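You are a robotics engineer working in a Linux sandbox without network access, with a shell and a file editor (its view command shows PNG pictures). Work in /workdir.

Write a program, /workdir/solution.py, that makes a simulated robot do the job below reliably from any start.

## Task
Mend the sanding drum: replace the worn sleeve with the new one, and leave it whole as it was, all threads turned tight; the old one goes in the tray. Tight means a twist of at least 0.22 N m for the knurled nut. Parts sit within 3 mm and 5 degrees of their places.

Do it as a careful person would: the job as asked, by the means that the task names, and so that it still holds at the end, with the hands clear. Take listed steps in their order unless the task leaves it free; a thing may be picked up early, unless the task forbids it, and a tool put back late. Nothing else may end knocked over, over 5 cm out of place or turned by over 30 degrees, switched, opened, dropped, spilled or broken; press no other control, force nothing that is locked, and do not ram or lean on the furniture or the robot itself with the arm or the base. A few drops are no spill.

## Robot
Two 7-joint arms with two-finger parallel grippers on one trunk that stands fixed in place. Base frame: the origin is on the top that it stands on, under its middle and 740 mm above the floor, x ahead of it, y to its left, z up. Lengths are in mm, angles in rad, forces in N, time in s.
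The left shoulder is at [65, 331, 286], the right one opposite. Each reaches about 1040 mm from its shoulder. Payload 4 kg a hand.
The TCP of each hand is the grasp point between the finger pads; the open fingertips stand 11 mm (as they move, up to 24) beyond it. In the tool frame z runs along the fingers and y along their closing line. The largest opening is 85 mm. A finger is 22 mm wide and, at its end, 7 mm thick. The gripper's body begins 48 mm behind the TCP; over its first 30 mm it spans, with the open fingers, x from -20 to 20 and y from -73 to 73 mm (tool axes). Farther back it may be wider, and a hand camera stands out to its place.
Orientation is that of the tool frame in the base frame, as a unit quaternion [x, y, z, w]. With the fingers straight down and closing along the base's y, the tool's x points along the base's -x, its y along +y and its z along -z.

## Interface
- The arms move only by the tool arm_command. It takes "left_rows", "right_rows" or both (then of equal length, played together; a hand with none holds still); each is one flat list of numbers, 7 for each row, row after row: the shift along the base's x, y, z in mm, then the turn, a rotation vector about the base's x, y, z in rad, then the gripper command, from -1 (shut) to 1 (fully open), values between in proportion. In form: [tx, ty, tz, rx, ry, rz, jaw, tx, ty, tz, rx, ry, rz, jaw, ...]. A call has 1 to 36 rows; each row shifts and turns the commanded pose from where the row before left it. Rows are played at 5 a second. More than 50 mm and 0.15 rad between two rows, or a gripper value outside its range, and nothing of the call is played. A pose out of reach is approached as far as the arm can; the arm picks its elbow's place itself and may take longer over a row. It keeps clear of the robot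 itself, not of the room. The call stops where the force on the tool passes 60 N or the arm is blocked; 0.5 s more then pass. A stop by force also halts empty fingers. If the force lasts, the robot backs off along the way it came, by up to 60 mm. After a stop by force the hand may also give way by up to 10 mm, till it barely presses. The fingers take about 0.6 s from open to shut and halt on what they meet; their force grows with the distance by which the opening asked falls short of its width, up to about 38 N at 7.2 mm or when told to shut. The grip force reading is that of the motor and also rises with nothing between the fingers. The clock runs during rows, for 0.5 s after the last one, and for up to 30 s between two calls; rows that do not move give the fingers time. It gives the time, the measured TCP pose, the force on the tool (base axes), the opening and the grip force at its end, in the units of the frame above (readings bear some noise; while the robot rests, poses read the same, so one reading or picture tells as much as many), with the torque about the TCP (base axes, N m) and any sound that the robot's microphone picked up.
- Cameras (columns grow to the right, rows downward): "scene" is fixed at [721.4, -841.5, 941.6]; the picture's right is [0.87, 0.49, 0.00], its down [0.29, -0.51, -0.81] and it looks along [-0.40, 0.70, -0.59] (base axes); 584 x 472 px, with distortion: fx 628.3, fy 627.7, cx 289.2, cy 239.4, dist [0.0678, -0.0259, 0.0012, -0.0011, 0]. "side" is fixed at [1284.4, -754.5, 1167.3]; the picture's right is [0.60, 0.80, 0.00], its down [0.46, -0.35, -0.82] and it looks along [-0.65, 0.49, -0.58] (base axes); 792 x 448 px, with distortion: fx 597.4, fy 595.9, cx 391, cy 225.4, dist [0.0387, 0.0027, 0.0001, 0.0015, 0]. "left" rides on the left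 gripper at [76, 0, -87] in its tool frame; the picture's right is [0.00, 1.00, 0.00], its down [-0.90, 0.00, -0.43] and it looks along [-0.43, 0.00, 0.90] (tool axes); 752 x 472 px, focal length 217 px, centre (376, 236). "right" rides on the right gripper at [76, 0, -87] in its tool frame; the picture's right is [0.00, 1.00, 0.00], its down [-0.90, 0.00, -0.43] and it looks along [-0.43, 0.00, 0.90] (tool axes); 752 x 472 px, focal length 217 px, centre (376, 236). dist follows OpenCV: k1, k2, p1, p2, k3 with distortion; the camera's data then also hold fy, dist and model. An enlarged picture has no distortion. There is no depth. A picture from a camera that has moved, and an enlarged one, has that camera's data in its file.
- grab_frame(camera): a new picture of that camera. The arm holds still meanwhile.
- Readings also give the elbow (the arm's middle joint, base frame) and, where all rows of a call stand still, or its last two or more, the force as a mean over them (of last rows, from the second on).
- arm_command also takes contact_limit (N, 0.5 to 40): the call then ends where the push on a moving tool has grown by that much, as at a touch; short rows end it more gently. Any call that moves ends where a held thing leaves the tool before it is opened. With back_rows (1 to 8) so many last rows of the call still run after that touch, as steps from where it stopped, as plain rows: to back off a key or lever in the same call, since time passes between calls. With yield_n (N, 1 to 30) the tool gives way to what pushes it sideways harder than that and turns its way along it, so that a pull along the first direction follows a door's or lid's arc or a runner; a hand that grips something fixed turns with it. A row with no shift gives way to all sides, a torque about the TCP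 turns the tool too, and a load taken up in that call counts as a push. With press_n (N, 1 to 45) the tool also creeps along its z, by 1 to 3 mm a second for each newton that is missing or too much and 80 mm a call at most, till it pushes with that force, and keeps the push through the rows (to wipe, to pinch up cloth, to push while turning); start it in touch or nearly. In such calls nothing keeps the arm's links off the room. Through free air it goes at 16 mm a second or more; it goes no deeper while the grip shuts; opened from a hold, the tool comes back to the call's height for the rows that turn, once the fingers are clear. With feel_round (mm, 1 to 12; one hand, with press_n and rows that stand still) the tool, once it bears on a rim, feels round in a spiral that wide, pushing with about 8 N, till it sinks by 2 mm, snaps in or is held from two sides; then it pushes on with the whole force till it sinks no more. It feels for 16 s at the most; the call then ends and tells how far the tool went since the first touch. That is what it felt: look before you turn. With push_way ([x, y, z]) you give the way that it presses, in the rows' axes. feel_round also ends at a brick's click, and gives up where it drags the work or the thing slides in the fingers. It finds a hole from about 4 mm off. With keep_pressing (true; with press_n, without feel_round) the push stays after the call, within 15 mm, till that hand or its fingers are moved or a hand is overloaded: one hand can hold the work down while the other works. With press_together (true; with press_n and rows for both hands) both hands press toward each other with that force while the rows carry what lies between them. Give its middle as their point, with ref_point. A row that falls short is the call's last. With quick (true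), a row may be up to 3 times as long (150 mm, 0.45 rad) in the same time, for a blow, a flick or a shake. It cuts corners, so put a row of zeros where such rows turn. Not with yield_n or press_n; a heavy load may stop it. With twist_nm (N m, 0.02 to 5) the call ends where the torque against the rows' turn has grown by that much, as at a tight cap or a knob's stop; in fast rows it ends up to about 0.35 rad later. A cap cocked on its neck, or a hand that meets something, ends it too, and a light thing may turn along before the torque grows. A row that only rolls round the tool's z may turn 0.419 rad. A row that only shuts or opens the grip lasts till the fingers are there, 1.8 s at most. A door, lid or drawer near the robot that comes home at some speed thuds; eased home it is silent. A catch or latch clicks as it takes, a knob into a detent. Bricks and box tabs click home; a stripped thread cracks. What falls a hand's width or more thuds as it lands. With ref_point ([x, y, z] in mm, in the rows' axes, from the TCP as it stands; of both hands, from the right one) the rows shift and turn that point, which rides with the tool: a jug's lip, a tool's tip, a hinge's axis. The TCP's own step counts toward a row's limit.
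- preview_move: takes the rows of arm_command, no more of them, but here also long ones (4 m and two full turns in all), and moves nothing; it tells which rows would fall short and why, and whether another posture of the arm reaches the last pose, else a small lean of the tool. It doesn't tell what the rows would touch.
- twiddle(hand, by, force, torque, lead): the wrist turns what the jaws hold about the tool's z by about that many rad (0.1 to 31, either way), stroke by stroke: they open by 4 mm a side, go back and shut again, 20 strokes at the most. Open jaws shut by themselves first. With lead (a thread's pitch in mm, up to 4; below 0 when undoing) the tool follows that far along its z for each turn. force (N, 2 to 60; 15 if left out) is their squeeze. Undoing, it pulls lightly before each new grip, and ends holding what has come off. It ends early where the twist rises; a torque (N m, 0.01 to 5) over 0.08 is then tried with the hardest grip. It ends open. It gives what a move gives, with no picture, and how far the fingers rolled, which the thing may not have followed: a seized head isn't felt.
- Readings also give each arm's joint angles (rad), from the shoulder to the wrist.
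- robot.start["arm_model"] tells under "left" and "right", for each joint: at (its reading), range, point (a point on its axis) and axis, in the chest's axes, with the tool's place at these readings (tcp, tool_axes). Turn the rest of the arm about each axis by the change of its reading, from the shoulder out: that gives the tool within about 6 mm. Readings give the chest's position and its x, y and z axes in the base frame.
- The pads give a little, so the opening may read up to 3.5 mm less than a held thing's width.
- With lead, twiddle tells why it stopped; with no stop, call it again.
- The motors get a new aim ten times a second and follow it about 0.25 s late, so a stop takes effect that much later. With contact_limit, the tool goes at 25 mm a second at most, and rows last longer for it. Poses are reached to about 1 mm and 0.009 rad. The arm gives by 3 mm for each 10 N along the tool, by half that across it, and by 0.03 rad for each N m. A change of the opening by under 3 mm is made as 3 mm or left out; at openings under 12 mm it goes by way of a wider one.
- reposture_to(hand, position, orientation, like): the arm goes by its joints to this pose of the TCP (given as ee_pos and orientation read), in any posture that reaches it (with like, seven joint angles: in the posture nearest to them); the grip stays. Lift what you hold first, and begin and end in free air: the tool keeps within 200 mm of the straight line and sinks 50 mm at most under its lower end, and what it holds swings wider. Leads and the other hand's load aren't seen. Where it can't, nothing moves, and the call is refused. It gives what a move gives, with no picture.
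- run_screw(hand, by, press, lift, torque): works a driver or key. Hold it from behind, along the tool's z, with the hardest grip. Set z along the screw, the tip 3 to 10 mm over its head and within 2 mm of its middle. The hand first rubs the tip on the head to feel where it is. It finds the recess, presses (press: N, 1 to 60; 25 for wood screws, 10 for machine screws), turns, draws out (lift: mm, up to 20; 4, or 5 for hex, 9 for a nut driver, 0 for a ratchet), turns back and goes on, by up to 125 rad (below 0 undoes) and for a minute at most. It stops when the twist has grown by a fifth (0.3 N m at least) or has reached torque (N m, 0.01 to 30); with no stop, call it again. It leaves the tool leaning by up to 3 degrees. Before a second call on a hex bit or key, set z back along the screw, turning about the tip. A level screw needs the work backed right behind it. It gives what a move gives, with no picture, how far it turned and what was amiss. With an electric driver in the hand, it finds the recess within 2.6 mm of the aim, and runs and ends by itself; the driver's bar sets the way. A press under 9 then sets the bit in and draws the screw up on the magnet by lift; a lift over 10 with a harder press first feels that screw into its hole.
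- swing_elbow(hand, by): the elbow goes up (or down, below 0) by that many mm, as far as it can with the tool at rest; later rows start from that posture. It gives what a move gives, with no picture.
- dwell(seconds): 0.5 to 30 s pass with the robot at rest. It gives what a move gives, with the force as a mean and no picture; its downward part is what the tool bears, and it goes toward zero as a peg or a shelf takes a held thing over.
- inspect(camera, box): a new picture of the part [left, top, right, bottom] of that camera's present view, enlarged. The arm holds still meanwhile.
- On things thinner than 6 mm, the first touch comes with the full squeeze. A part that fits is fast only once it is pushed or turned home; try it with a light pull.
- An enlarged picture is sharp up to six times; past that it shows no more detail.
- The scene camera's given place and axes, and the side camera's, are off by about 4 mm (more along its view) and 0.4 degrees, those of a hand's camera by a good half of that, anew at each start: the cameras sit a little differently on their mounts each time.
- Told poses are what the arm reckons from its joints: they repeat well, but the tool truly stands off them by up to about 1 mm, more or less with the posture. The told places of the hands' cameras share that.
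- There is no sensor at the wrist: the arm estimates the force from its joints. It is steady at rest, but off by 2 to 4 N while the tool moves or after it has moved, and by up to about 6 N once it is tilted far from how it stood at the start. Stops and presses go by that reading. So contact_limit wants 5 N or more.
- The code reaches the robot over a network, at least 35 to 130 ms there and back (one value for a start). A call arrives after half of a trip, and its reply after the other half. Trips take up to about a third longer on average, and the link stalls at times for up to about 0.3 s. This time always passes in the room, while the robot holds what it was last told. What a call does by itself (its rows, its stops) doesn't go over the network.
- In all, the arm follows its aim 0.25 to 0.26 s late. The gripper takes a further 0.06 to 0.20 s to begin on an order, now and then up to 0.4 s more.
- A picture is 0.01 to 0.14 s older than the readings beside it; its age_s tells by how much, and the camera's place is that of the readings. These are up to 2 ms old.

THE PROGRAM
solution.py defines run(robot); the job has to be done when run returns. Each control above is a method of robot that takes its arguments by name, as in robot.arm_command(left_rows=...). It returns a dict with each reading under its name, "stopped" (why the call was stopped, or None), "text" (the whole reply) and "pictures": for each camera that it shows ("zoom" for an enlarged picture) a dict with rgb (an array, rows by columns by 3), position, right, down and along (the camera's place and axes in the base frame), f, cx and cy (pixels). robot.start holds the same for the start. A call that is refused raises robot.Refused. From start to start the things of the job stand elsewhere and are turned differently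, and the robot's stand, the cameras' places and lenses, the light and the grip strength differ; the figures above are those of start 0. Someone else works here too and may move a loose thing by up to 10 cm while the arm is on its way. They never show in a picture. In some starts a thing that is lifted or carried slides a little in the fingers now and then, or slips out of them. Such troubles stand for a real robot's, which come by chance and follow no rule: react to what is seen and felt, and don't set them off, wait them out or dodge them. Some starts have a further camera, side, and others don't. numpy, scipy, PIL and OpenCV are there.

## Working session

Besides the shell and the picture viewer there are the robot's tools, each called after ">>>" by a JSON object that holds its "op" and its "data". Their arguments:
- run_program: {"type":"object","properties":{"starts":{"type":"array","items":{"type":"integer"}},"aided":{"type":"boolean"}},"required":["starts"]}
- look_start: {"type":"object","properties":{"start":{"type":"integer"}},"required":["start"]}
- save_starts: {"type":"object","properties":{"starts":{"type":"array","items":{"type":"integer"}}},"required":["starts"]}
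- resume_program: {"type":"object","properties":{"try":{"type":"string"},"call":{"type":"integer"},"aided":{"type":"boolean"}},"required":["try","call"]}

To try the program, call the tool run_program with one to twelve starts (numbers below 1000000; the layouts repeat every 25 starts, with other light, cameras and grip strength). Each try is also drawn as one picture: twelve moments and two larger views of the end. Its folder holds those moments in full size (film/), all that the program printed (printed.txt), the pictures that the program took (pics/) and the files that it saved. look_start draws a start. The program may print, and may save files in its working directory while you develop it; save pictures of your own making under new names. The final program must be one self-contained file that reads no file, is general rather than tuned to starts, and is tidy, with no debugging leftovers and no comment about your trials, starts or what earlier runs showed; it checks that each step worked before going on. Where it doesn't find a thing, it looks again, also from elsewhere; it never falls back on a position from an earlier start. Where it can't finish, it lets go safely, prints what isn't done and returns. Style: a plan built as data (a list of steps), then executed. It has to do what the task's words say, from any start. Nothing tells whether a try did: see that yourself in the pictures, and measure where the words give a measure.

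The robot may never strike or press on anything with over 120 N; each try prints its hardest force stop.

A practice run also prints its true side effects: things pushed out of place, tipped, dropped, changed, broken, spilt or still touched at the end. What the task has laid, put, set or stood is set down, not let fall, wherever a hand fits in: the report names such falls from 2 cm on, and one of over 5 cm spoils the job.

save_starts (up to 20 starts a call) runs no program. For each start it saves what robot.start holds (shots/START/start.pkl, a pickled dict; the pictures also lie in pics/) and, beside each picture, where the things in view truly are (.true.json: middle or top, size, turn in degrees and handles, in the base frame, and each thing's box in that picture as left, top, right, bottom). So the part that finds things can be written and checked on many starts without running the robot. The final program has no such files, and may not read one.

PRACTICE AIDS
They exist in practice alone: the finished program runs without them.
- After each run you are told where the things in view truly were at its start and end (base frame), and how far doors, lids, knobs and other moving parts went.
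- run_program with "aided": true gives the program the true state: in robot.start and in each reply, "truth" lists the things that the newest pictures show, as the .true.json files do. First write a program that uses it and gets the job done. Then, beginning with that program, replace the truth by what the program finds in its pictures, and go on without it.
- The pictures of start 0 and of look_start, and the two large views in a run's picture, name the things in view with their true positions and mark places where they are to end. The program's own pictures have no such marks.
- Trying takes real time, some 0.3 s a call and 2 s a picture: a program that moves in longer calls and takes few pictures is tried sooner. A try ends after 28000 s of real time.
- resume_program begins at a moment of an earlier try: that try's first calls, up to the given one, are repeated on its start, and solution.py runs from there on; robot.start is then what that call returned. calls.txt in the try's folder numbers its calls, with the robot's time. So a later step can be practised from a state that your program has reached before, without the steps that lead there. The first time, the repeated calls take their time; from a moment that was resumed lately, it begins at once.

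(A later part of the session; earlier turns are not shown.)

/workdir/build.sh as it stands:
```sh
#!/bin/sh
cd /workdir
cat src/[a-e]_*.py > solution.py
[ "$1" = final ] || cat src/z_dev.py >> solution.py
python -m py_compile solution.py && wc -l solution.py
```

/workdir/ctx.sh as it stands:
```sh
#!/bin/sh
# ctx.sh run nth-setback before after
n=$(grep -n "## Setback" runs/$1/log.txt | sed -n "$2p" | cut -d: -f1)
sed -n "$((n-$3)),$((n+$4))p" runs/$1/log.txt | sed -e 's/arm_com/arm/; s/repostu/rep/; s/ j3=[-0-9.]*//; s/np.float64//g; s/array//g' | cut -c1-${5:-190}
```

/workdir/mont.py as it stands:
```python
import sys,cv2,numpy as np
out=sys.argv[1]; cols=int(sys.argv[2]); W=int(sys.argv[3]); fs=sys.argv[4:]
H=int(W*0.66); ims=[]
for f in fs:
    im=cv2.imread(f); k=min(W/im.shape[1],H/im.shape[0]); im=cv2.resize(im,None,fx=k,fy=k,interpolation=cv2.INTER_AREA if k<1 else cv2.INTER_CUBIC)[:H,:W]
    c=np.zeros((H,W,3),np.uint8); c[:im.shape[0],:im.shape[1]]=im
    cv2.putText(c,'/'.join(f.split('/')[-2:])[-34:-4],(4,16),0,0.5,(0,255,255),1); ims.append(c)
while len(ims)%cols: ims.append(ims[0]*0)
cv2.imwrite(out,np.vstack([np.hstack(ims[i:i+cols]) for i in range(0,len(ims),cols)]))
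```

View /tmp/m.png

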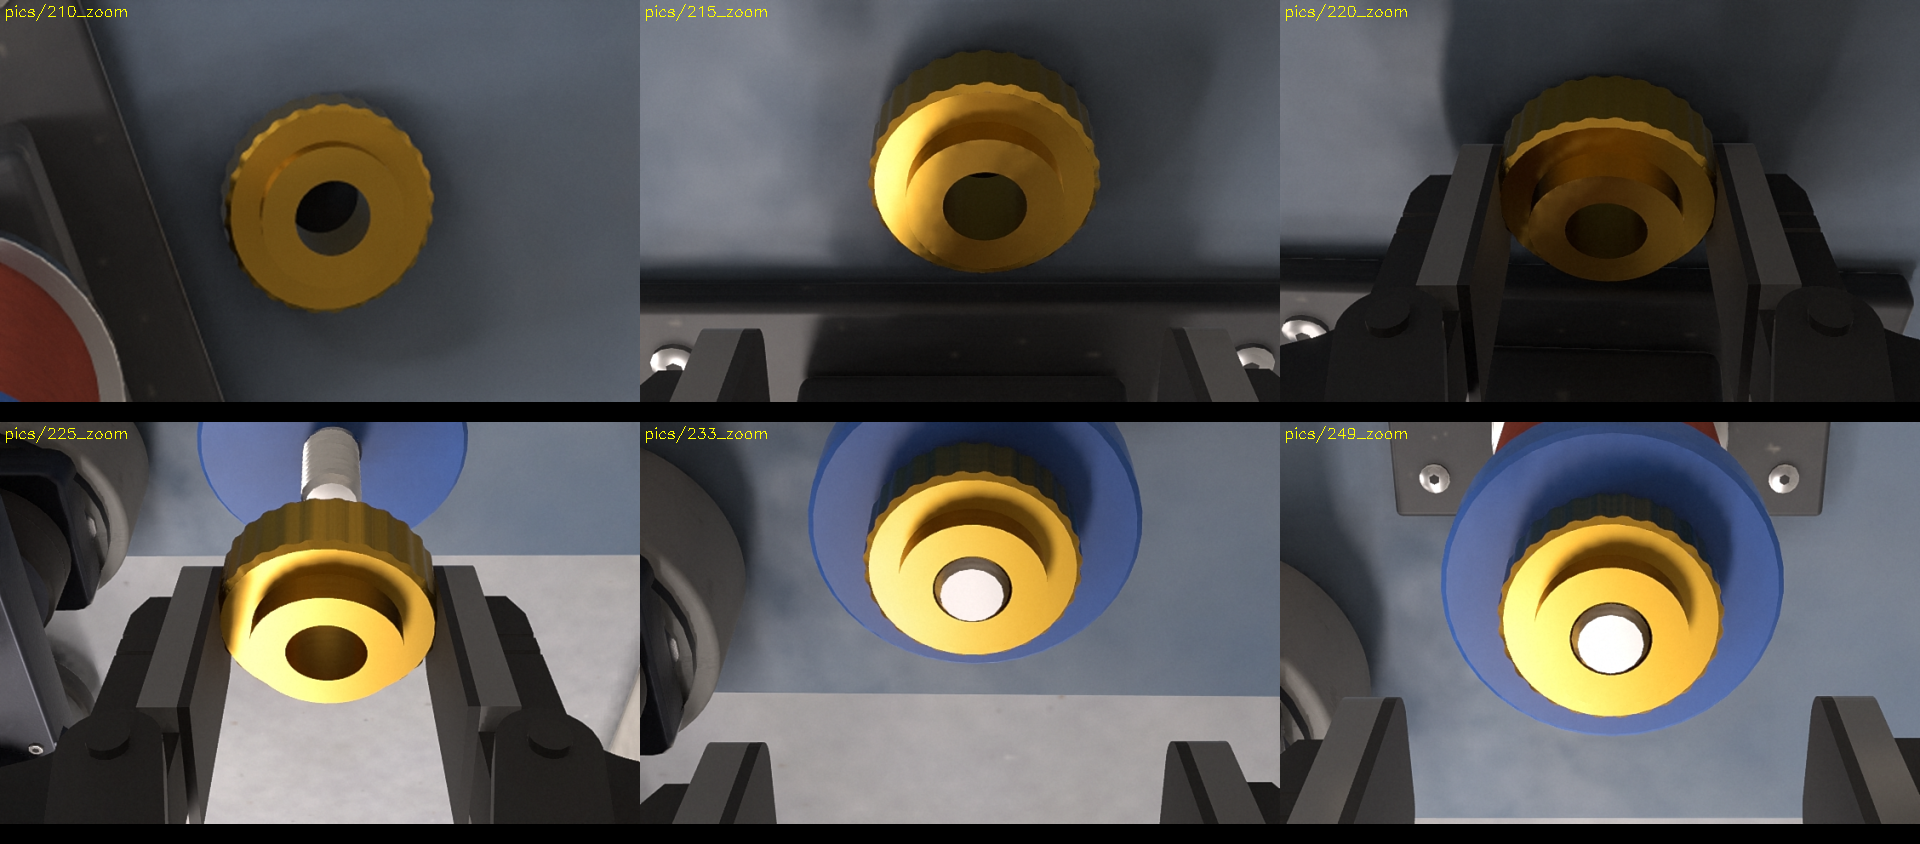

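```bash
cd /workdir && ./ctx.sh 022_start11 1 9 6 200; echo; ./ctx.sh 022_start34 1 7 14 200 | grep -v None; echo; ./ctx.sh 022_start3 1 5 40 200 | grep -v "None None"
```

```text
  64 inspect right [('knurled nut', [150.0, 179.0, 171.0], 0)]
        fit nut: [150.28 178.04 169.82] d=[ 0.03 -1.43 -1.88] tilt=[1.77 1.62] share=0.94
        fit nut's bore: [150.23 178.04 170.05] d=[-0.05  0.    0.23] tilt=[1.41 1.34] share=0.96
  65 t=140.5 arm r p=[150.2 178.3 205.6] yaw=57 tilt=0.3 w=36.0 g=35.8 F=[1.5, 0.1, -5.3] Tz=-0.26  
  < lift (([ 0. ,  0. , 17.5]), ([-0., -0.]), 'bias', ([-1.21,  0.  ,  1.65,  0.04,  0.  ,  0.  ])) cpu 0.0
## Done: undo the nut.
  > free_place nut
  < free_place [200.   60.    8.5] cpu 0.3
  66 t=142.5 rep r p=[181.9 107.6 202.8] yaw=60 tilt=1.5 w=0.0 g=28.5 F=[1.2, -0.6, -1.2] Tz=0.04  ['heard: thud', 'stopped (right hand): the held thing left the tool; the commanded pose is now the me
## Setback while trying to set the nut aside: the right arm stopped: stopped (right hand): the held thing left the tool; the commanded pose is now the measured one.
  > recover
  67 t=143.5 arm r p=[181.  108.7 202.8] yaw=60 tilt=1.4 w=14.1 g=0.1 F=[0.2, -1.6, -0.8] Tz=-0.08  ['heard: thud, thud, thud']
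  68 t=144.2 arm r p=[181.1 108.8 205. ] yaw=60 tilt=1.3 w=14.1 g=0.0 F=[0.7, -2.4, -1.8] Tz=-0.12  
  > whereabouts nut
  69 t=145.7 rep r p=[181.7 107.6 300.2] yaw=60 tilt=0.3 w=14.1 g=0.1 F=[0.2, 0.0, -3.8] Tz=-0.21  
  70 grab_frame right [('knurled nut', [820.0, 632.0, -722.0], 90), ('tray_top', [129.0, -137.0, 4.0], None), ('tray', [129.0, -137.0, 20.0], 0)]

        fit nut's bore: [149.03 180.39 171.08] d=[0.02 0.09 0.33] tilt=[0.83 1.14] share=1.00
  66 t=146.7 arm r p=[149.1 179.8 205.2] yaw=57 tilt=0.1 w=36.0 g=40.7 F=[1.2, 0.3, -2.5] Tz=0.04  
  < lift (([-0. ,  0. , 17.5]), ([ 0., -0.]), 'bias', ([ 0.18, -0.  ,  1.02,  0.03,  0.  ,  0.  ])) cpu 0.0
## Done: undo the nut.
  > free_place nut
  < free_place [ 20.  140.    8.5] cpu 0.1
  67 t=150.7 rep r p=[ 49.1 151.  202.6] yaw=-8 tilt=1.0 w=0.0 g=31.0 F=[0.7, 1.0, -0.7] Tz=-0.11  ['heard: thud', 'stopped (right hand): the held thing left the tool; the commanded pose is now the me
## Setback while trying to set the nut aside: the right arm stopped: stopped (right hand): the held thing left the tool; the commanded pose is now the measured one.
  > recover
  68 t=151.7 arm r p=[ 49.4 151.  202.2] yaw=-8 tilt=1.1 w=14.1 g=0.0 F=[1.1, 0.9, -0.9] Tz=-0.11  
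  69 t=152.5 arm r p=[ 49.3 150.9 204.3] yaw=-8 tilt=1.0 w=14.1 g=0.1 F=[1.0, 1.2, -0.9] Tz=-0.12  
  > whereabouts nut
  70 t=153.9 rep r p=[ 48.8 151.4 300.5] yaw=-8 tilt=0.2 w=14.1 g=0.0 F=[1.1, 0.7, -1.6] Tz=-0.15  
  71 grab_frame right [('knurled nut', [46.0, 152.0, 9.0], 0)]
  72 t=157.9 rep r p=[ 49.2 151.  299.8] yaw=55 tilt=0.3 w=14.1 g=0.0 F=[2.1, 0.8, -1.3] Tz=0.02  
  73 grab_frame right 
        spot brass in 2: [ 45.59 152.65   8.5 ] [0. 0. 1.] score=0.90
        spot brass in 2: [-150.22  187.82   18.  ] [-1.    0.05  0.  ] score=0.48
  74 inspect right 

        fit nut: [181.44 -18.08   8.51] d=[-1.73  3.47  0.01] tilt=[ 0. -0.] share=0.90
  < whereabouts (([181.44, -18.08,   8.51]), ([ 0., -0.,  1.])) cpu 1.0
 102 t=198.3 rep l p=[ 205.1 -225.1  282.9] yaw=-30 tilt=0.2 w=58.1 g=29.4 F=[-0.4, -0.1, 0.9] Tz=0.14  
 103 t=200.4 rep l p=[ 179.6 -220.1  205.1] yaw=-60 tilt=0.4 w=58.1 g=30.1 F=[-0.3, -0.4, 0.7] Tz=0.2  
 104 t=202.2 arm l p=[ 179.8 -219.7   82.7] yaw=-60 tilt=0.2 w=0.0 g=24.8 F=[0.8, 0.1, 1.0] Tz=0.0  ['heard: thud', 'stopped in row 5 (left hand): the held thing left the tool; the commanded pose is n
## Setback while trying to set the ring aside: the left arm stopped: stopped in row 5 (left hand): the held thing left the tool; the commanded pose is now the measured one.
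  > recover
 105 t=203.3 arm l p=[ 179.9 -219.6   82.4] yaw=-60 tilt=0.3 w=14.1 g=0.1 F=[0.9, 0.5, 0.9] Tz=-0.01  
 106 t=205.9 arm l p=[ 179.7 -220.2  205.8] yaw=-60 tilt=0.2 w=14.1 g=0.1 F=[-0.6, 0.7, -0.3] Tz=0.07  
  > whereabouts ring
 107 t=207.4 rep l p=[ 179.3 -219.5  299.9] yaw=-60 tilt=0.1 w=14.1 g=0.1 F=[0.6, 0.0, -0.8] Tz=0.09  
 108 grab_frame left [('guide ring', [184.0, -212.0, 6.0], 0)]
 109 t=211.4 rep l p=[ 180.1 -220.   299.8] yaw=3 tilt=0.3 w=14.1 g=0.0 F=[-1.1, 0.3, 0.3] Tz=0.09  
 110 grab_frame left 
        spot blue in 2: [ 186.59 -210.3     6.  ] [0. 0. 1.] score=0.94
        spot blue in 2: [ 298.74 -377.9    29.  ] [-0.91  0.42  0.  ] score=0.50
 111 inspect left 
        fit ring: [ 185.18 -210.44    5.95] d=[-1.41 -0.15 -0.05] tilt=[0. 0.] share=0.97
  < whereabouts (([ 185.18, -210.44,    5.95]), ([0., 0., 1.])) cpu 0.2
## Done: set the ring aside.
  > whereabouts worn sleeve
  < whereabouts (([ 100.87, -129.06,   95.  ]), ([0., 0., 1.])) cpu 0.0
  > plan_grip worn sleeve
  < plan_grip ((-11.382914173245444), (0.0)) cpu 0.1
 112 t=213.2 arm l p=[ 180.2 -220.   299.7] yaw=3 tilt=0.3 w=74.5 g=0.1 F=[-0.9, 0.3, 0.3] Tz=0.08  
 113 t=214.8 rep l p=[ 140.2 -174.7  253. ] yaw=2 tilt=5.6 w=74.5 g=0.1 F=[-1.7, -0.8, 1.2] Tz=-0.07  
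 114 t=216.2 rep l p=[ 101.4 -129.7  205. ] yaw=-0 tilt=11.4 w=74.5 g=0.0 F=[-0.6, 0.7, 1.0] Tz=0.11  
 115 inspect left 
        fit worn sleeve: [ 101.09 -129.04   94.86] d=[ 0.23  0.02 -0.14] tilt=[ 0. -0.] share=0.93
 116 t=217.1 arm l p=[ 101.3 -129.6  204.8] yaw=-0 tilt=11.4 w=74.5 g=0.1 F=[-0.7, 0.6, 0.8] Tz=0.1  
 117 t=221.1 arm l p=[ 100.9 -129.   123.2] yaw=-0 tilt=11.4 w=74.5 g=0.1 F=[-1.2, 0.3, 1.0] Tz=0.14 {'contact_limit': 9} 
 118 t=222.3 arm l p=[ 100.9 -129.1  123.9] yaw=-0 tilt=11.4 w=51.3 g=8.1 F=[-0.9, 0.5, 1.3] Tz=0.09  
  > lift worn sleeve
 119 inspect left [('worn sleeve', [100.0, -129.0, 95.0], 0)]
        fit worn sleeve: [ 102.31 -129.67   95.17] d=[ 1.22 -0.56  0.3 ] tilt=[ 3.44 -1.05] share=0.59
 120 t=225.1 arm l p=[ 101.2 -128.5  244.4] yaw=-0 tilt=11.4 w=51.3 g=8.6 F=[-0.1, 0.0, 0.5] Tz=0.11  
  < lift (([ 5.91, -0.  , 28.43]), ([-11.29,   0.  ]), 'bias', ([ 1.13,  0.  , -0.54,  0.05,  0.  , -0.01])) cpu 0.0
 121 t=226.1 arm l p=[ 101.2 -128.6  274.6] yaw=-0 tilt=11.4 w=51.3 g=8.6 F=[0.4, -0.8, 0.0] Tz=0.03  
 122 t=227.9 rep l p=[107.3   6.4 275.5] yaw=-15 tilt=11.3 w=51.3 g=7.7 F=[-0.3, 0.0, 1.0] Tz=0.13  
 123 t=229.8 rep l p=[113.4 142.  274.8] yaw=-30 tilt=11.1 w=51.3 g=8.1 F=[-0.4, -1.2, 0.1] Tz=0.16  
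 124 t=230.9 arm l p=[113.2 141.6 204.6] yaw=-30 tilt=11.6 w=51.3 g=7.9 F=[-0.5, -0.3, 0.7] Tz=0.05  
 125 grab_frame left [('worn sleeve', [112.0, 142.0, 176.0], 0)]
 126 t=232.2 arm l p=[113.4 142.2 129.5] yaw=-30 tilt=11.6 w=51.3 g=8.1 F=[-1.5, -0.4, 0.2] Tz=0.11  
```

```bash
cd /workdir && ./ctx.sh 022_start36 1 10 14 200 ; echo; ./ctx.sh 022_start37 1 8 10 200; echo;  ./ctx.sh 022_start33 1 6 8 200; echo; ./ctx.sh 022_start3 2 8 8 200
```

```text
 107 t=199.2 rep r p=[140.8 -87.5 275. ] yaw=-30 tilt=0.2 w=51.1 g=7.4 F=[1.0, 2.5, 0.1] Tz=0.15  
 108 t=200.4 arm r p=[141.6 -86.8 204.8] yaw=-30 tilt=0.1 w=51.1 g=7.9 F=[-0.4, 0.3, 2.2] Tz=0.02  
 109 grab_frame right [('worn sleeve', [141.0, -86.0, 176.0], 0)]
 110 t=201.7 arm r p=[141.2 -87.5 129.2] yaw=-30 tilt=0.1 w=51.1 g=7.4 F=[0.0, 1.3, 1.0] Tz=0.07  
  > measure_hold
 111 inspect right [('worn sleeve', [140.0, -87.0, 101.0], 0)]
        fit worn sleeve: [144.55 -89.3  105.03] d=[ 3.36 -1.82  4.07] tilt=[ 4.16 -2.53] share=0.79
  < measure_hold (([ 4.76, -0.11, 23.64]), ([6.05, 0.08])) cpu 0.0
 112 t=202.7 arm r p=[135.3 -83.1 129.3] yaw=-30 tilt=6.0 w=51.1 g=7.8 F=[0.9, 2.3, -0.8] Tz=-0.12  
 113 t=206.6 arm r p=[135.4 -83.2  71.6] yaw=-30 tilt=5.9 w=50.9 g=10.7 F=[0.1, 1.6, -0.3] Tz=-0.04 {'contact_limit': 7.0} ["stopped in row 17 (right hand): the force on the tool changed by as much as
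## Setback while trying to put the worn sleeve in the tray: the worn sleeve didn't come to rest where it should.
  > recover
 114 t=209.0 arm r p=[134.9 -83.4 205.5] yaw=-30 tilt=5.8 w=50.9 g=9.8 F=[1.8, 0.7, -0.4] Tz=-0.18  
 115 grab_frame right [('worn sleeve', [136.0, -84.0, 177.0], 1)]
 116 t=210.3 arm r p=[135.3 -83.1 124.2] yaw=-30 tilt=5.9 w=50.9 g=10.3 F=[0.3, -0.3, 2.2] Tz=0.12  
  > measure_hold
 117 inspect right [('worn sleeve', [136.0, -83.0, 96.0], 1)]
        fit worn sleeve: [138.8  -85.22  99.54] d=[-2.71  1.44 -1.63] tilt=[ 1.71 -0.81] share=0.77
  < measure_hold (([ 2.56, -0.  , 24.42]), ([8.79, 0.05])) cpu 0.0
 118 t=211.3 arm r p=[136.3 -84.  124.1] yaw=-30 tilt=8.7 w=50.9 g=9.9 F=[0.2, 2.7, 0.9] Tz=0.02  
 119 t=214.9 arm r p=[136.4 -83.4  70.3] yaw=-30 tilt=8.7 w=50.9 g=10.1 F=[1.0, 2.3, 0.2] Tz=-0.18 {'contact_limit': 7.0} ["stopped in row 15 (right hand): the force on the tool changed by as much as 
 120 t=216.1 arm r p=[136.4 -83.4  70.3] yaw=-30 tilt=8.7 w=74.4 g=0.1 F=[0.9, 2.3, 0.4] Tz=-0.18  
 121 t=217.3 arm r p=[136.1 -84.1 116. ] yaw=-30 tilt=8.7 w=74.4 g=0.0 F=[-0.4, 2.3, -0.4] Tz=-0.06  
 122 inspect right [('worn sleeve', [138.0, -84.0, 41.0], 0)]
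        fit worn sleeve: [138.46 -84.02  41.37] d=[-2.94  2.85  0.37] tilt=[-0. -0.] share=1.00

 109 grab_frame right [('worn sleeve', [137.0, -190.0, 176.0], 0)]
 110 t=204.7 arm r p=[ 136.9 -191.   130. ] yaw=30 tilt=20.3 w=51.3 g=6.0 F=[3.0, -1.5, -1.6] Tz=-0.07  
  > measure_hold
 111 inspect right [('worn sleeve', [137.0, -191.0, 101.0], 0)]
        fit worn sleeve: [ 136.34 -191.78  100.67] d=[-0.42 -0.65 -0.33] tilt=[-0.65 -0.29] share=0.82
  < measure_hold (([ 9.88,  0.  , 27.27]), ([-19.63,  -0.  ])) cpu 0.0
 112 t=205.5 arm r p=[ 137.  -190.7  130.5] yaw=30 tilt=20.1 w=51.3 g=5.4 F=[2.7, -1.6, -1.7] Tz=-0.08  
 113 t=209.6 arm r p=[ 137.  -190.    63.8] yaw=30 tilt=20.1 w=51.3 g=6.4 F=[1.4, -0.3, 2.9] Tz=0.16 {'contact_limit': 7.0} 
## Setback while trying to put the worn sleeve in the tray: the worn sleeve didn't come to rest where it should.
  > recover
 114 t=212.2 arm r p=[ 136.7 -191.1  205. ] yaw=30 tilt=20.0 w=51.3 g=6.4 F=[2.0, -0.3, -1.5] Tz=0.11  
 115 grab_frame right [('worn sleeve', [137.0, -191.0, 182.0], 0)]
 116 t=213.4 arm r p=[ 136.5 -191.   129.6] yaw=30 tilt=20.3 w=51.3 g=5.7 F=[1.1, -2.1, -2.6] Tz=0.03  
  > measure_hold
 117 inspect right [('worn sleeve', [137.0, -191.0, 107.0], 0)]
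        fit worn sleeve: [ 136.08 -191.56  106.46] d=[-0.28 -0.44  5.86] tilt=[-0.7  -0.47] share=0.76
  < measure_hold (([ 8.13,  0.25, 21.65]), ([-20.64,   0.12])) cpu 0.0
 118 t=214.2 arm r p=[ 137.4 -190.4  129.6] yaw=30 tilt=21.1 w=51.3 g=5.8 F=[1.3, -1.6, -2.7] Tz=0.0  
 119 t=218.8 arm r p=[ 136.8 -190.6   61.7] yaw=30 tilt=21.1 w=51.3 g=5.5 F=[2.0, 0.3, -2.5] Tz=0.23 {'contact_limit': 7.0} ["stopped in row 19 (right hand): the force on the tool changed by as much a

 141 grab_frame right 
 142 t=257.9 arm r p=[199.7 -39.3  67.6] yaw=-62 tilt=0.0 w=74.0 g=0.0 F=[0.5, 0.2, 0.7] Tz=0.04  
 143 inspect right 
        fit ring: [200.12 -39.11   5.96] d=[-0.06  0.1   0.14] tilt=[-0.  0.] share=1.00
 144 t=258.8 arm r p=[199.9 -39.1  68.1] yaw=-62 tilt=0.1 w=74.0 g=0.1 F=[0.7, 0.2, 0.6] Tz=0.06  
 145 t=261.6 arm r p=[200.  -38.8  26.9] yaw=-62 tilt=0.1 w=74.3 g=0.6 F=[1.1, 0.3, 2.6] Tz=0.01 {'contact_limit': 9} ["stopped in row 9 (right hand): the force on the tool changed by as much as was a
## Setback while trying to put the ring back: the fingers met something on the way to the ring.
  > recover
 146 t=262.6 arm r p=[199.9 -39.   26.5] yaw=-62 tilt=0.1 w=85.1 g=0.1 F=[0.3, 0.7, 0.0] Tz=0.05  
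 147 t=265.7 arm r p=[200.4 -38.8 204.1] yaw=-62 tilt=0.1 w=85.1 g=0.0 F=[0.7, 1.5, -0.6] Tz=-0.02  
  > whereabouts ring
 148 t=267.4 rep r p=[199.9 -39.4 300.5] yaw=-62 tilt=0.1 w=85.1 g=0.1 F=[0.8, 0.4, 0.0] Tz=-0.04  
 149 grab_frame right [('guide ring', [138.0, -67.0, 6.0], 0)]
 150 t=271.5 rep r p=[200.  -39.4 300. ] yaw=1 tilt=0.0 w=85.1 g=0.0 F=[-0.9, 0.2, -0.3] Tz=-0.08  
 151 grab_frame right 

 147 t=259.9 arm l p=[ 195.1 -426.9   66.2] yaw=75 tilt=20.0 w=51.3 g=8.5 F=[-1.1, 0.7, -0.5] Tz=0.23  
  > lift new sleeve
 148 inspect left [('new sleeve', [195.0, -428.0, 37.0], 0)]
        fit new sleeve: [ 195.24 -428.28   36.32] d=[ 0.1  -1.61 -0.4 ] tilt=[-0.13 -0.13] share=0.89
 149 t=261.6 arm l p=[ 195.3 -426.1  111.5] yaw=75 tilt=20.1 w=51.3 g=8.1 F=[-1.6, 0.3, -3.1] Tz=0.18  
  < lift (([10.32, -0.  , 27.62]), ([-19.64,  -0.  ]), 'bias', ([-1.3,  0. ,  0.9, -0. , -0. ,  0. ])) cpu 0.0
 150 t=262.7 arm l p=[ 194.7 -426.1  155.8] yaw=75 tilt=20.0 w=51.3 g=8.0 F=[-0.3, 1.1, -1.4] Tz=0.02  
   ! repre_to was refused: it found no way there; nothing moved
## Setback while trying to fit the new sleeve: repre_to was refused: it found no way there; nothing moved.
  > recover
 152 t=264.1 arm l p=[ 195.6 -426.3  205.2] yaw=75 tilt=20.0 w=51.3 g=7.9 F=[-1.9, 0.9, -1.6] Tz=0.16  
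 153 t=266.6 rep l p=[ 163.1 -327.4  218.1] yaw=50 tilt=19.9 w=51.3 g=8.1 F=[-0.1, -0.5, -1.2] Tz=0.05  
 154 t=268.8 rep l p=[ 132.  -228.7  231.8] yaw=25 tilt=20.1 w=51.3 g=8.5 F=[-0.7, -0.2, -0.6] Tz=0.02  
 155 t=270.8 rep l p=[ 100.7 -129.2  245.4] yaw=0 tilt=19.9 w=51.3 g=7.8 F=[0.6, -1.3, -0.3] Tz=0.05  
  > measure_hold
 156 inspect left [('new sleeve', [100.0, -129.0, 216.0], 0)]
        fit new sleeve: [  99.19 -128.3   215.44] d=[-1.8   1.01 -0.47] tilt=[0.05 0.04] share=0.90
```

```bash
cd /workdir && ls pics v | head -40; ls runs | head -30; ls runs/001*/pics runs/002*/pics 2>/dev/null | head -60
```

```text
pics:

v:
a.png
b.png
b1.png
b13.png
b14.png
b3.png
b5.png
b7.png
f13_0.png
f13_1.png
f13_2.png
f14_0.png
f14_1.png
f14_2.png
f1_0.png
f1_1.png
f1_2.png
f3_0.png
f3_1.png
f3_2.png
f5_0.png
f5_1.png
f5_2.png
f7_0.png
f7_1.png
f7_2.png
g_newheldz.png
g_newz.png
g_nutheldz.png
g_nutonz.png
g_nutz.png
g_onz.png
g_ringdownz.png
g_ringupz.png
g_ringz.png
g_sleevez.png
g_slupz.png
003_start3
004_start0
005_start0
006_start0
007_start0
008_start0
009_start0
010_start0
011_start0
012_start0
013_start0
014_start0
015_start0
016_start0
017_start1
017_start13
017_start14
017_start3
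017_start5
017_start7
018_start0
019_start1
019_start13
019_start3
019_start7
020_start13
021_start1
021_start10
021_start11
021_start13
```

```bash
cd /workdir && cat > solution.py <<'EOF'
def run(robot):
    for box in ([120,105,270,215],[120,200,270,310],[190,120,290,200],[130,150,230,230]):
        robot.inspect(camera="scene", box=box)
EOF
echo
```

```text
(no output)
```

>>> {"op": "run_program", "data": {"starts": [10], "aided": true}}

```text
start 10: the program ran to its end; ended at 0 s after 4 calls; force stops 0; side effects: none; picture: runs/023_start10/film.png
truly, at the start (base frame, mm): new sleeve middle [189.0, -306.0, 37.0], turned -60.0 degrees; guide ring middle [100.0, -130.0, 139.0], turned -90.0 degrees; knurled nut middle [100.0, -130.0, 153.0], turned -90.0 degrees; worn sleeve middle [100.0, -130.0, 95.0], turned -90.0 degrees; tray top [110.0, 140.0, 4.0], turned -90.0 degrees; leaflet middle [351.0, -248.0, 133.0], turned -92.0 degrees
truly, at the end (base frame, mm): new sleeve middle [189.0, -306.0, 37.0], turned -60.0 degrees; guide ring middle [100.0, -130.0, 139.0], turned -90.0 degrees; knurled nut middle [100.0, -130.0, 153.0], turned -90.0 degrees; worn sleeve middle [100.0, -130.0, 95.0], turned -90.0 degrees; tray top [110.0, 140.0, 4.0], turned -90.0 degrees; leaflet middle [351.0, -248.0, 133.0], turned -92.0 degrees
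```

```bash
cd /workdir && ./build.sh; ls runs/023_start10/pics/*.png; python mont.py /tmp/m.png 2 950 $(ls runs/023_start10/pics/*zoom.png)
```

```text
1400 solution.py
runs/023_start10/pics/000_left.png
runs/023_start10/pics/000_right.png
runs/023_start10/pics/000_scene.png
runs/023_start10/pics/000_side.png
runs/023_start10/pics/001_zoom.png
runs/023_start10/pics/002_zoom.png
runs/023_start10/pics/003_zoom.png
runs/023_start10/pics/004_zoom.png
```

View /tmp/m.png

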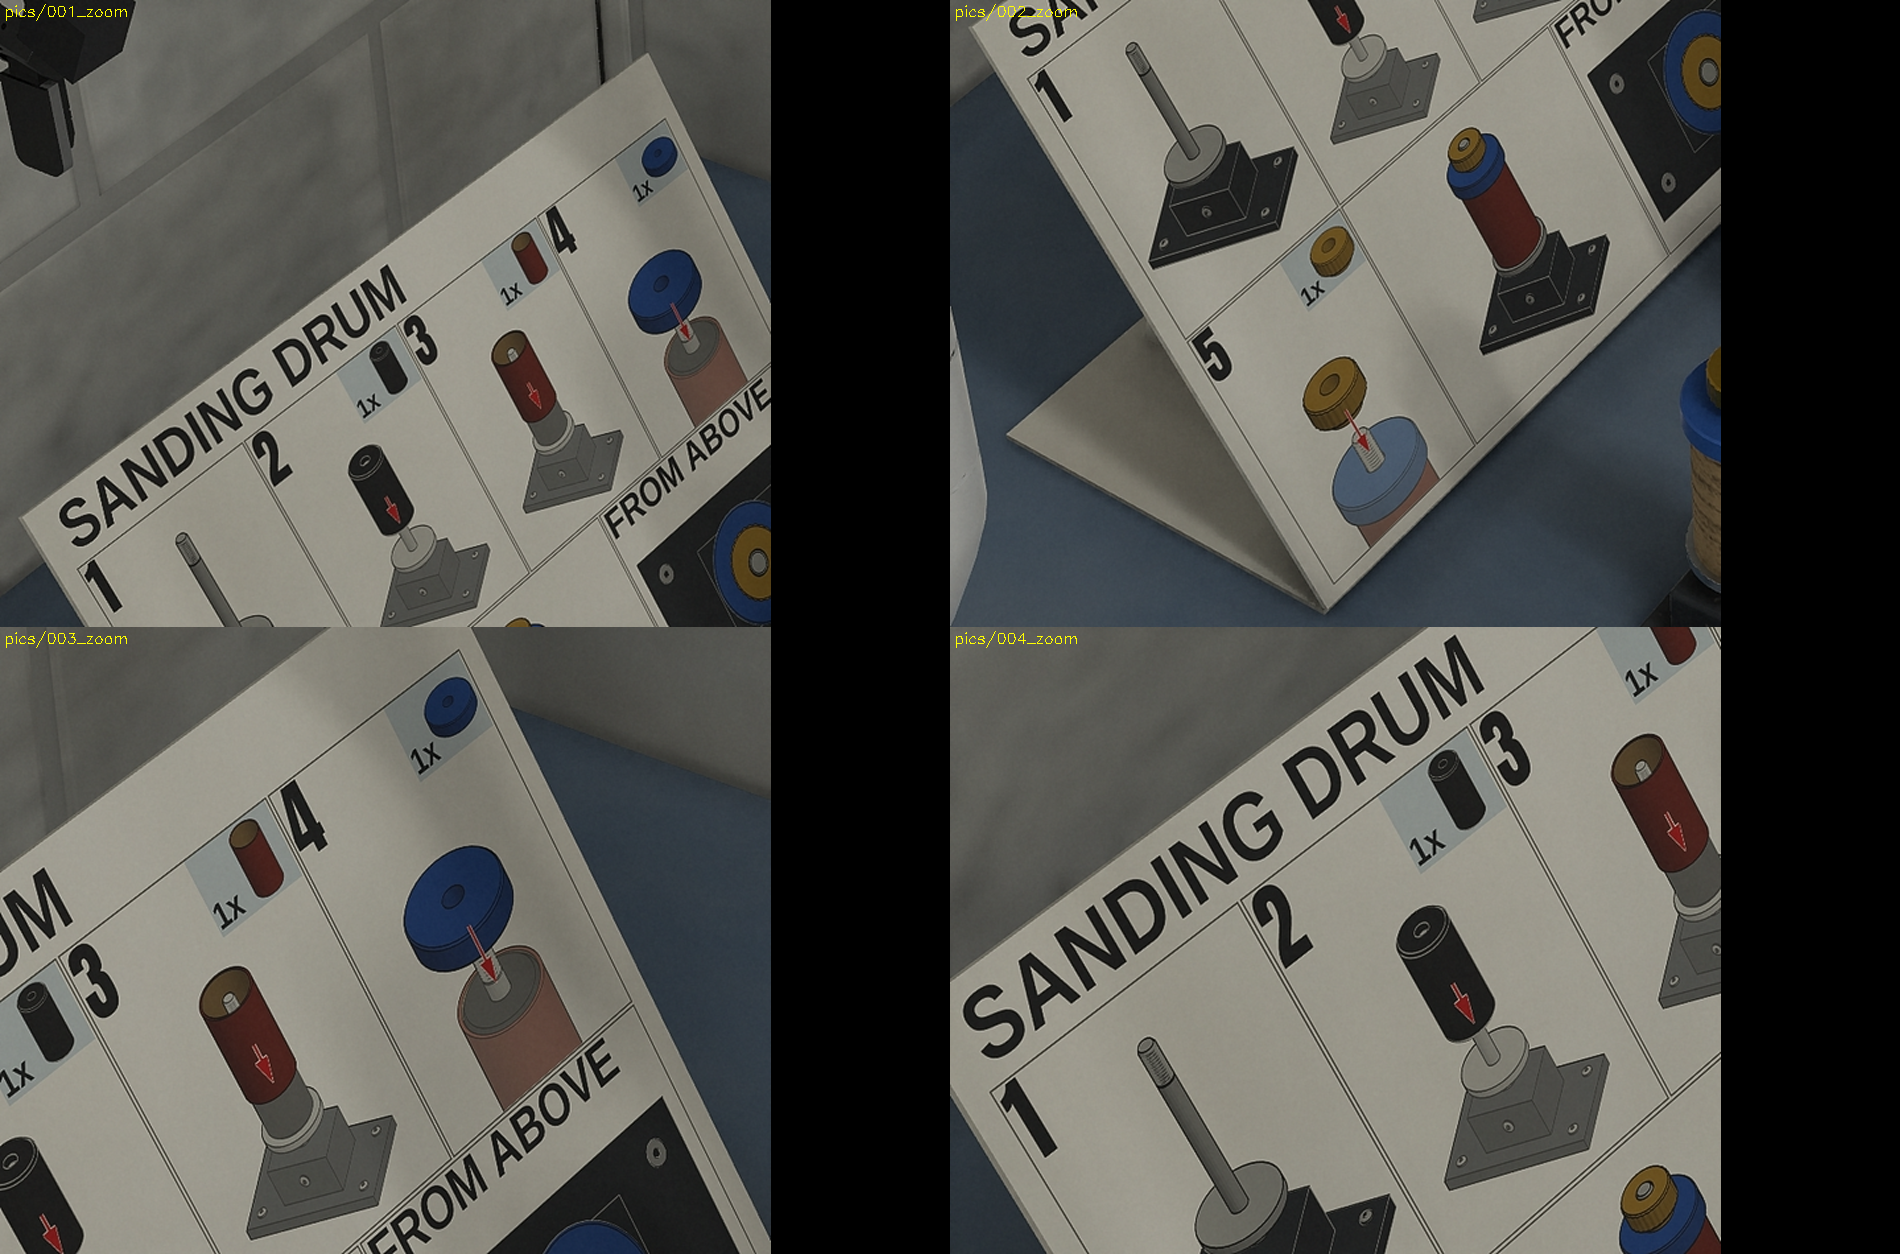

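```bash
cd /workdir && cat >> src/z_dev.py <<'EOF'
        pickle.dump({'bench': b.__dict__, 'drum': j.drum, 'yaw': j.drum_yaw, 'tray': tuple(j.tray), 'poses': {p.name: tuple(q) for p, q in j.poses.items()}, 'hand': j.hand.name,
                     'readings': {k: v for k, v in j.hand.readings.items() if k not in ('pictures', 'truth')},
                     'start': {**robot.start, 'truth': None, 'pictures': {k: {**v, 'rgb': v['rgb'][::8, ::8]} for k, v in robot.start['pictures'].items()}}}, open('state.pkl', 'wb'))
EOF
./build.sh; echo "PLAN = PLAN[:2]" >> solution.py
```

```text
1403 solution.py
```

>>> {"op": "run_program", "data": {"starts": [0,1,2,3,4,6,9,10,12,13,14,15], "aided": true}}

```text
start 0: the program ran to its end; ended at 34 s after 18 calls; force stops 0; side effects: none; picture: runs/024_start0/film.png
truly, at the start (base frame, mm): new sleeve middle [172.0, 237.0, 37.0], turned 87.0 degrees; guide ring middle [150.0, 80.0, 139.0], turned 90.0 degrees; knurled nut middle [150.0, 80.0, 153.0], turned 90.0 degrees; worn sleeve middle [150.0, 80.0, 95.0], turned 90.0 degrees; tray top [140.0, -190.0, 4.0], turned 90.0 degrees
truly, at the end (base frame, mm): new sleeve middle [172.0, 237.0, 37.0], turned 87.0 degrees; guide ring middle [150.0, 80.0, 139.0], turned 90.0 degrees; knurled nut middle [150.0, 80.0, 153.0], turned 90.0 degrees; worn sleeve middle [150.0, 80.0, 95.0], turned 90.0 degrees; tray top [140.0, -190.0, 4.0], turned 90.0 degrees; tray middle [140.0, -190.0, 20.0], turned 90.0 degrees; leaflet middle [-196.0, 167.0, 133.0], turned 99.0 degrees
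Done: find the drum, the new sleeve and the tray.
Done: measure the drum.
drum [149.31  80.65   0.  ] yaw 0.0 cam [ 1.6  -0.72 -3.7 ] calls 18 clock 34.3 real 27

start 1: the program ran to its end; ended at 35 s after 18 calls; force stops 0; side effects: none; picture: runs/024_start1/film.png
truly, at the start (base frame, mm): new sleeve middle [225.0, 420.0, 37.0], turned -23.0 degrees; guide ring middle [150.0, 180.0, 139.0], turned 90.0 degrees; knurled nut middle [150.0, 180.0, 153.0], turned 90.0 degrees; worn sleeve middle [150.0, 180.0, 95.0], turned 90.0 degrees; tray top [140.0, -90.0, 4.0], turned 90.0 degrees; tray middle [140.0, -90.0, 20.0], turned 90.0 degrees
truly, at the end (base frame, mm): new sleeve middle [225.0, 420.0, 37.0], turned -23.0 degrees; guide ring middle [150.0, 180.0, 139.0], turned 90.0 degrees; knurled nut middle [150.0, 180.0, 153.0], turned 90.0 degrees; worn sleeve middle [150.0, 180.0, 95.0], turned 90.0 degrees; tray top [140.0, -90.0, 4.0], turned 90.0 degrees; tray middle [140.0, -90.0, 20.0], turned 90.0 degrees; leaflet middle [-218.0, 197.0, 133.0], turned 95.0 degrees
Done: find the drum, the new sleeve and the tray.
Done: measure the drum.
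drum [150.15 181.14   0.  ] yaw 0.0 cam [-0.12  1.87 -0.92] calls 18 clock 34.3 real 29

start 2: the program ran to its end; ended at 32 s after 18 calls; force stops 0; side effects: none; picture: runs/024_start2/film.png
truly, at the start (base frame, mm): new sleeve middle [236.0, 287.0, 37.0], turned -65.0 degrees; guide ring middle [150.0, 180.0, 139.0], turned 90.0 degrees; knurled nut middle [150.0, 180.0, 153.0], turned 90.0 degrees; worn sleeve middle [150.0, 180.0, 95.0], turned 90.0 degrees; tray top [140.0, -90.0, 4.0], turned 90.0 degrees
truly, at the end (base frame, mm): new sleeve middle [236.0, 287.0, 37.0], turned -65.0 degrees; guide ring middle [150.0, 180.0, 139.0], turned 90.0 degrees; knurled nut middle [150.0, 180.0, 153.0], turned 90.0 degrees; worn sleeve middle [150.0, 180.0, 95.0], turned 90.0 degrees; tray top [140.0, -90.0, 4.0], turned 90.0 degrees; tray middle [140.0, -90.0, 20.0], turned 90.0 degrees; leaflet middle [-190.0, 241.0, 133.0], turned 84.0 degrees
Done: find the drum, the new sleeve and the tray.
Done: measure the drum.
drum [149.61 179.68   0.  ] yaw 0.0 cam [0.37 1.56 0.97] calls 18 clock 31.8 real 29

start 3: the program ran to its end; ended at 36 s after 18 calls; force stops 0; side effects: none; picture: runs/024_start3/film.png
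truly, at the start (base frame, mm): new sleeve middle [194.0, -428.0, 37.0], turned -174.0 degrees; guide ring middle [100.0, -130.0, 139.0], turned -90.0 degrees; knurled nut middle [100.0, -130.0, 153.0], turned -90.0 degrees; worn sleeve middle [100.0, -130.0, 95.0], turned -90.0 degrees; tray top [110.0, 140.0, 4.0], turned -90.0 degrees; leaflet middle [350.0, -245.0, 133.0], turned -87.0 degrees
truly, at the end (base frame, mm): new sleeve middle [194.0, -428.0, 37.0], turned -174.0 degrees; guide ring middle [100.0, -130.0, 139.0], turned -90.0 degrees; knurled nut middle [100.0, -130.0, 153.0], turned -90.0 degrees; worn sleeve middle [100.0, -130.0, 95.0], turned -90.0 degrees; tray top [110.0, 140.0, 4.0], turned -90.0 degrees; leaflet middle [350.0, -245.0, 133.0], turned -87.0 degrees; tray middle [110.0, 140.0, 20.0], turned -90.0 degrees
Done: find the drum, the new sleeve and the tray.
Done: measure the drum.
drum [ 100.8  -129.14    0.  ] yaw 0.0 cam [-2.16  0.4  -2.18] calls 18 clock 35.4 real 35

start 4: the program ran to its end; ended at 35 s after 18 calls; force stops 0; side effects: none; picture: runs/024_start4/film.png
truly, at the start (base frame, mm): new sleeve middle [227.0, 337.0, 37.0], turned -130.0 degrees; guide ring middle [150.0, 180.0, 139.0], turned 90.0 degrees; knurled nut middle [150.0, 180.0, 153.0], turned 90.0 degrees; worn sleeve middle [150.0, 180.0, 95.0], turned 90.0 degrees; tray top [140.0, -90.0, 4.0], turned 90.0 degrees
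truly, at the end (base frame, mm): new sleeve middle [227.0, 337.0, 37.0], turned -130.0 degrees; guide ring middle [150.0, 180.0, 139.0], turned 90.0 degrees; knurled nut middle [150.0, 180.0, 153.0], turned 90.0 degrees; worn sleeve middle [150.0, 180.0, 95.0], turned 90.0 degrees; tray top [140.0, -90.0, 4.0], turned 90.0 degrees; tray middle [140.0, -90.0, 20.0], turned 90.0 degrees; leaflet middle [-180.0, 128.0, 133.0], turned 95.0 degrees
Done: find the drum, the new sleeve and the tray.
Done: measure the drum.
drum [150.37 179.06   0.  ] yaw 0.0 cam [-1.5   0.81 -1.07] calls 18 clock 34.5 real 34

start 6: the program ran to its end; ended at 35 s after 18 calls; force stops 0; side effects: none; picture: runs/024_start6/film.png
truly, at the start (base frame, mm): new sleeve middle [167.0, 271.0, 37.0], turned -147.0 degrees; guide ring middle [100.0, 130.0, 139.0], turned 90.0 degrees; knurled nut middle [100.0, 130.0, 153.0], turned 90.0 degrees; worn sleeve middle [100.0, 130.0, 95.0], turned 90.0 degrees; tray top [90.0, -140.0, 4.0], turned 90.0 degrees
truly, at the end (base frame, mm): new sleeve middle [167.0, 271.0, 37.0], turned -147.0 degrees; guide ring middle [100.0, 130.0, 139.0], turned 90.0 degrees; knurled nut middle [100.0, 130.0, 153.0], turned 90.0 degrees; worn sleeve middle [100.0, 130.0, 95.0], turned 90.0 degrees; tray top [90.0, -140.0, 4.0], turned 90.0 degrees; leaflet middle [-184.0, 145.0, 133.0], turned 88.0 degrees; tray middle [90.0, -140.0, 20.0], turned 90.0 degrees
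Done: find the drum, the new sleeve and the tray.
Done: measure the drum.
drum [100.88 129.99   0.  ] yaw 0.0 cam [ 0.23 -3.84 -1.64] calls 18 clock 34.8 real 29

start 9: the program ran to its end; ended at 33 s after 18 calls; force stops 0; side effects: none; picture: runs/024_start9/film.png
truly, at the start (base frame, mm): new sleeve middle [202.0, 336.0, 37.0], turned -33.0 degrees; guide ring middle [150.0, 180.0, 139.0], turned 90.0 degrees; knurled nut middle [150.0, 180.0, 153.0], turned 90.0 degrees; worn sleeve middle [150.0, 180.0, 95.0], turned 90.0 degrees; tray top [140.0, -90.0, 4.0], turned 90.0 degrees; tray middle [140.0, -90.0, 20.0], turned 90.0 degrees
truly, at the end (base frame, mm): new sleeve middle [202.0, 336.0, 37.0], turned -33.0 degrees; guide ring middle [150.0, 180.0, 139.0], turned 90.0 degrees; knurled nut middle [150.0, 180.0, 153.0], turned 90.0 degrees; worn sleeve middle [150.0, 180.0, 95.0], turned 90.0 degrees; tray top [140.0, -90.0, 4.0], turned 90.0 degrees; tray middle [140.0, -90.0, 20.0], turned 90.0 degrees; leaflet middle [-188.0, 59.0, 133.0], turned 91.0 degrees
Done: find the drum, the new sleeve and the tray.
Done: measure the drum.
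drum [149.76 179.17   0.  ] yaw 0.0 cam [-1.76 -0.31  4.33] calls 18 clock 33.1 real 32

start 10: the program ran to its end; ended at 32 s after 17 calls; force stops 0; side effects: none; picture: runs/024_start10/film.png
truly, at the start (base frame, mm): new sleeve middle [189.0, -306.0, 37.0], turned -60.0 degrees; guide ring middle [100.0, -130.0, 139.0], turned -90.0 degrees; knurled nut middle [100.0, -130.0, 153.0], turned -90.0 degrees; worn sleeve middle [100.0, -130.0, 95.0], turned -90.0 degrees; tray top [110.0, 140.0, 4.0], turned -90.0 degrees; leaflet middle [351.0, -248.0, 133.0], turned -92.0 degrees
truly, at the end (base frame, mm): new sleeve middle [189.0, -306.0, 37.0], turned -60.0 degrees; guide ring middle [100.0, -130.0, 139.0], turned -90.0 degrees; knurled nut middle [100.0, -130.0, 153.0], turned -90.0 degrees; worn sleeve middle [100.0, -130.0, 95.0], turned -90.0 degrees; tray top [110.0, 140.0, 4.0], turned -90.0 degrees; leaflet middle [351.0, -248.0, 133.0], turned -92.0 degrees; tray middle [110.0, 140.0, 20.0], turned -90.0 degrees
Done: find the drum, the new sleeve and the tray.
Done: measure the drum.
drum [ 100.09 -129.4     0.  ] yaw 0.0 cam [-1.69  0.16  0.61] calls 17 clock 31.9 real 32

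start 12: the program ran to its end; ended at 32 s after 17 calls; force stops 0; side effects: none; picture: runs/024_start12/film.png
truly, at the start (base frame, mm): new sleeve middle [36.0, 191.0, 37.0], turned -145.0 degrees; guide ring middle [150.0, 80.0, 139.0], turned 90.0 degrees; knurled nut middle [150.0, 80.0, 153.0], turned 90.0 degrees; worn sleeve middle [150.0, 80.0, 95.0], turned 90.0 degrees; tray top [140.0, -190.0, 4.0], turned 90.0 degrees
truly, at the end (base frame, mm): new sleeve middle [36.0, 191.0, 37.0], turned -145.0 degrees; guide ring middle [150.0, 80.0, 139.0], turned 90.0 degrees; knurled nut middle [150.0, 80.0, 153.0], turned 90.0 degrees; worn sleeve middle [150.0, 80.0, 95.0], turned 90.0 degrees; tray top [140.0, -190.0, 4.0], turned 90.0 degrees; tray middle [140.0, -190.0, 20.0], turned 90.0 degrees; leaflet middle [-181.0, -6.0, 133.0], turned 97.0 degrees
Done: find the drum, the new sleeve and the tray.
Done: measure the drum.
drum [150.5   78.81   0.  ] yaw 0.0 cam [ 3.48  1.71 -1.95] calls 17 clock 31.6 real 26

start 13: the program ran to its end; ended at 43 s after 20 calls; force stops 0; side effects: none; picture: runs/024_start13/film.png
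truly, at the start (base frame, mm): new sleeve middle [93.0, 91.0, 37.0], turned 18.0 degrees; guide ring middle [49.0, 191.0, 139.0], turned -135.0 degrees; knurled nut middle [49.0, 191.0, 153.0], turned -135.0 degrees; worn sleeve middle [49.0, 191.0, 95.0], turned -135.0 degrees; tray top [247.0, 375.0, 4.0], turned -135.0 degrees; leaflet middle [328.0, 43.0, 133.0], turned -135.0 degrees; tray middle [247.0, 375.0, 20.0], turned -135.0 degrees
truly, at the end (base frame, mm): new sleeve middle [93.0, 91.0, 37.0], turned 18.0 degrees; guide ring middle [49.0, 191.0, 139.0], turned -135.0 degrees; knurled nut middle [49.0, 191.0, 153.0], turned -135.0 degrees; worn sleeve middle [49.0, 191.0, 95.0], turned -135.0 degrees; tray top [247.0, 375.0, 4.0], turned -135.0 degrees; leaflet middle [328.0, 43.0, 133.0], turned -135.0 degrees; tray middle [247.0, 375.0, 20.0], turned -135.0 degrees
Done: find the drum, the new sleeve and the tray.
Done: measure the drum.
drum [ 50.13 190.32   0.  ] yaw -2.85 cam [-1.54 -0.35  3.96] calls 20 clock 43.0 real 39

start 14: the program ran to its end; ended at 31 s after 17 calls; force stops 0; side effects: none; picture: runs/024_start14/film.png
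truly, at the start (base frame, mm): new sleeve middle [194.0, -181.0, 37.0], turned -123.0 degrees; guide ring middle [100.0, -130.0, 139.0], turned -90.0 degrees; knurled nut middle [100.0, -130.0, 153.0], turned -90.0 degrees; worn sleeve middle [100.0, -130.0, 95.0], turned -90.0 degrees; tray top [110.0, 140.0, 4.0], turned -90.0 degrees; leaflet middle [443.0, -236.0, 133.0], turned -98.0 degrees
truly, at the end (base frame, mm): new sleeve middle [194.0, -181.0, 37.0], turned -123.0 degrees; guide ring middle [100.0, -130.0, 139.0], turned -90.0 degrees; knurled nut middle [100.0, -130.0, 153.0], turned -90.0 degrees; worn sleeve middle [100.0, -130.0, 95.0], turned -90.0 degrees; tray top [110.0, 140.0, 4.0], turned -90.0 degrees; tray middle [110.0, 140.0, 20.0], turned -90.0 degrees; leaflet middle [443.0, -236.0, 133.0], turned -98.0 degrees
Done: find the drum, the new sleeve and the tray.
Done: measure the drum.
drum [  99.46 -130.25    0.  ] yaw 0.0 cam [ 2.46  1.53 -0.98] calls 17 clock 31.2 real 29

start 15: the program ran to its end; ended at 33 s after 18 calls; force stops 0; side effects: none; picture: runs/024_start15/film.png
truly, at the start (base frame, mm): new sleeve middle [133.0, 260.0, 37.0], turned 96.0 degrees; guide ring middle [100.0, 130.0, 139.0], turned 90.0 degrees; knurled nut middle [100.0, 130.0, 153.0], turned 90.0 degrees; worn sleeve middle [100.0, 130.0, 95.0], turned 90.0 degrees; tray top [90.0, -140.0, 4.0], turned 90.0 degrees
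truly, at the end (base frame, mm): new sleeve middle [133.0, 260.0, 37.0], turned 96.0 degrees; guide ring middle [100.0, 130.0, 139.0], turned 90.0 degrees; knurled nut middle [100.0, 130.0, 153.0], turned 90.0 degrees; worn sleeve middle [100.0, 130.0, 95.0], turned 90.0 degrees; tray top [90.0, -140.0, 4.0], turned 90.0 degrees; tray middle [90.0, -140.0, 20.0], turned 90.0 degrees; leaflet middle [-227.0, 168.0, 133.0], turned 105.0 degrees
Done: find the drum, the new sleeve and the tray.
Done: measure the drum.
drum [100.04 129.35   0.  ] yaw 0.0 cam [-0.88  3.18  1.92] calls 18 clock 32.8 real 35
```

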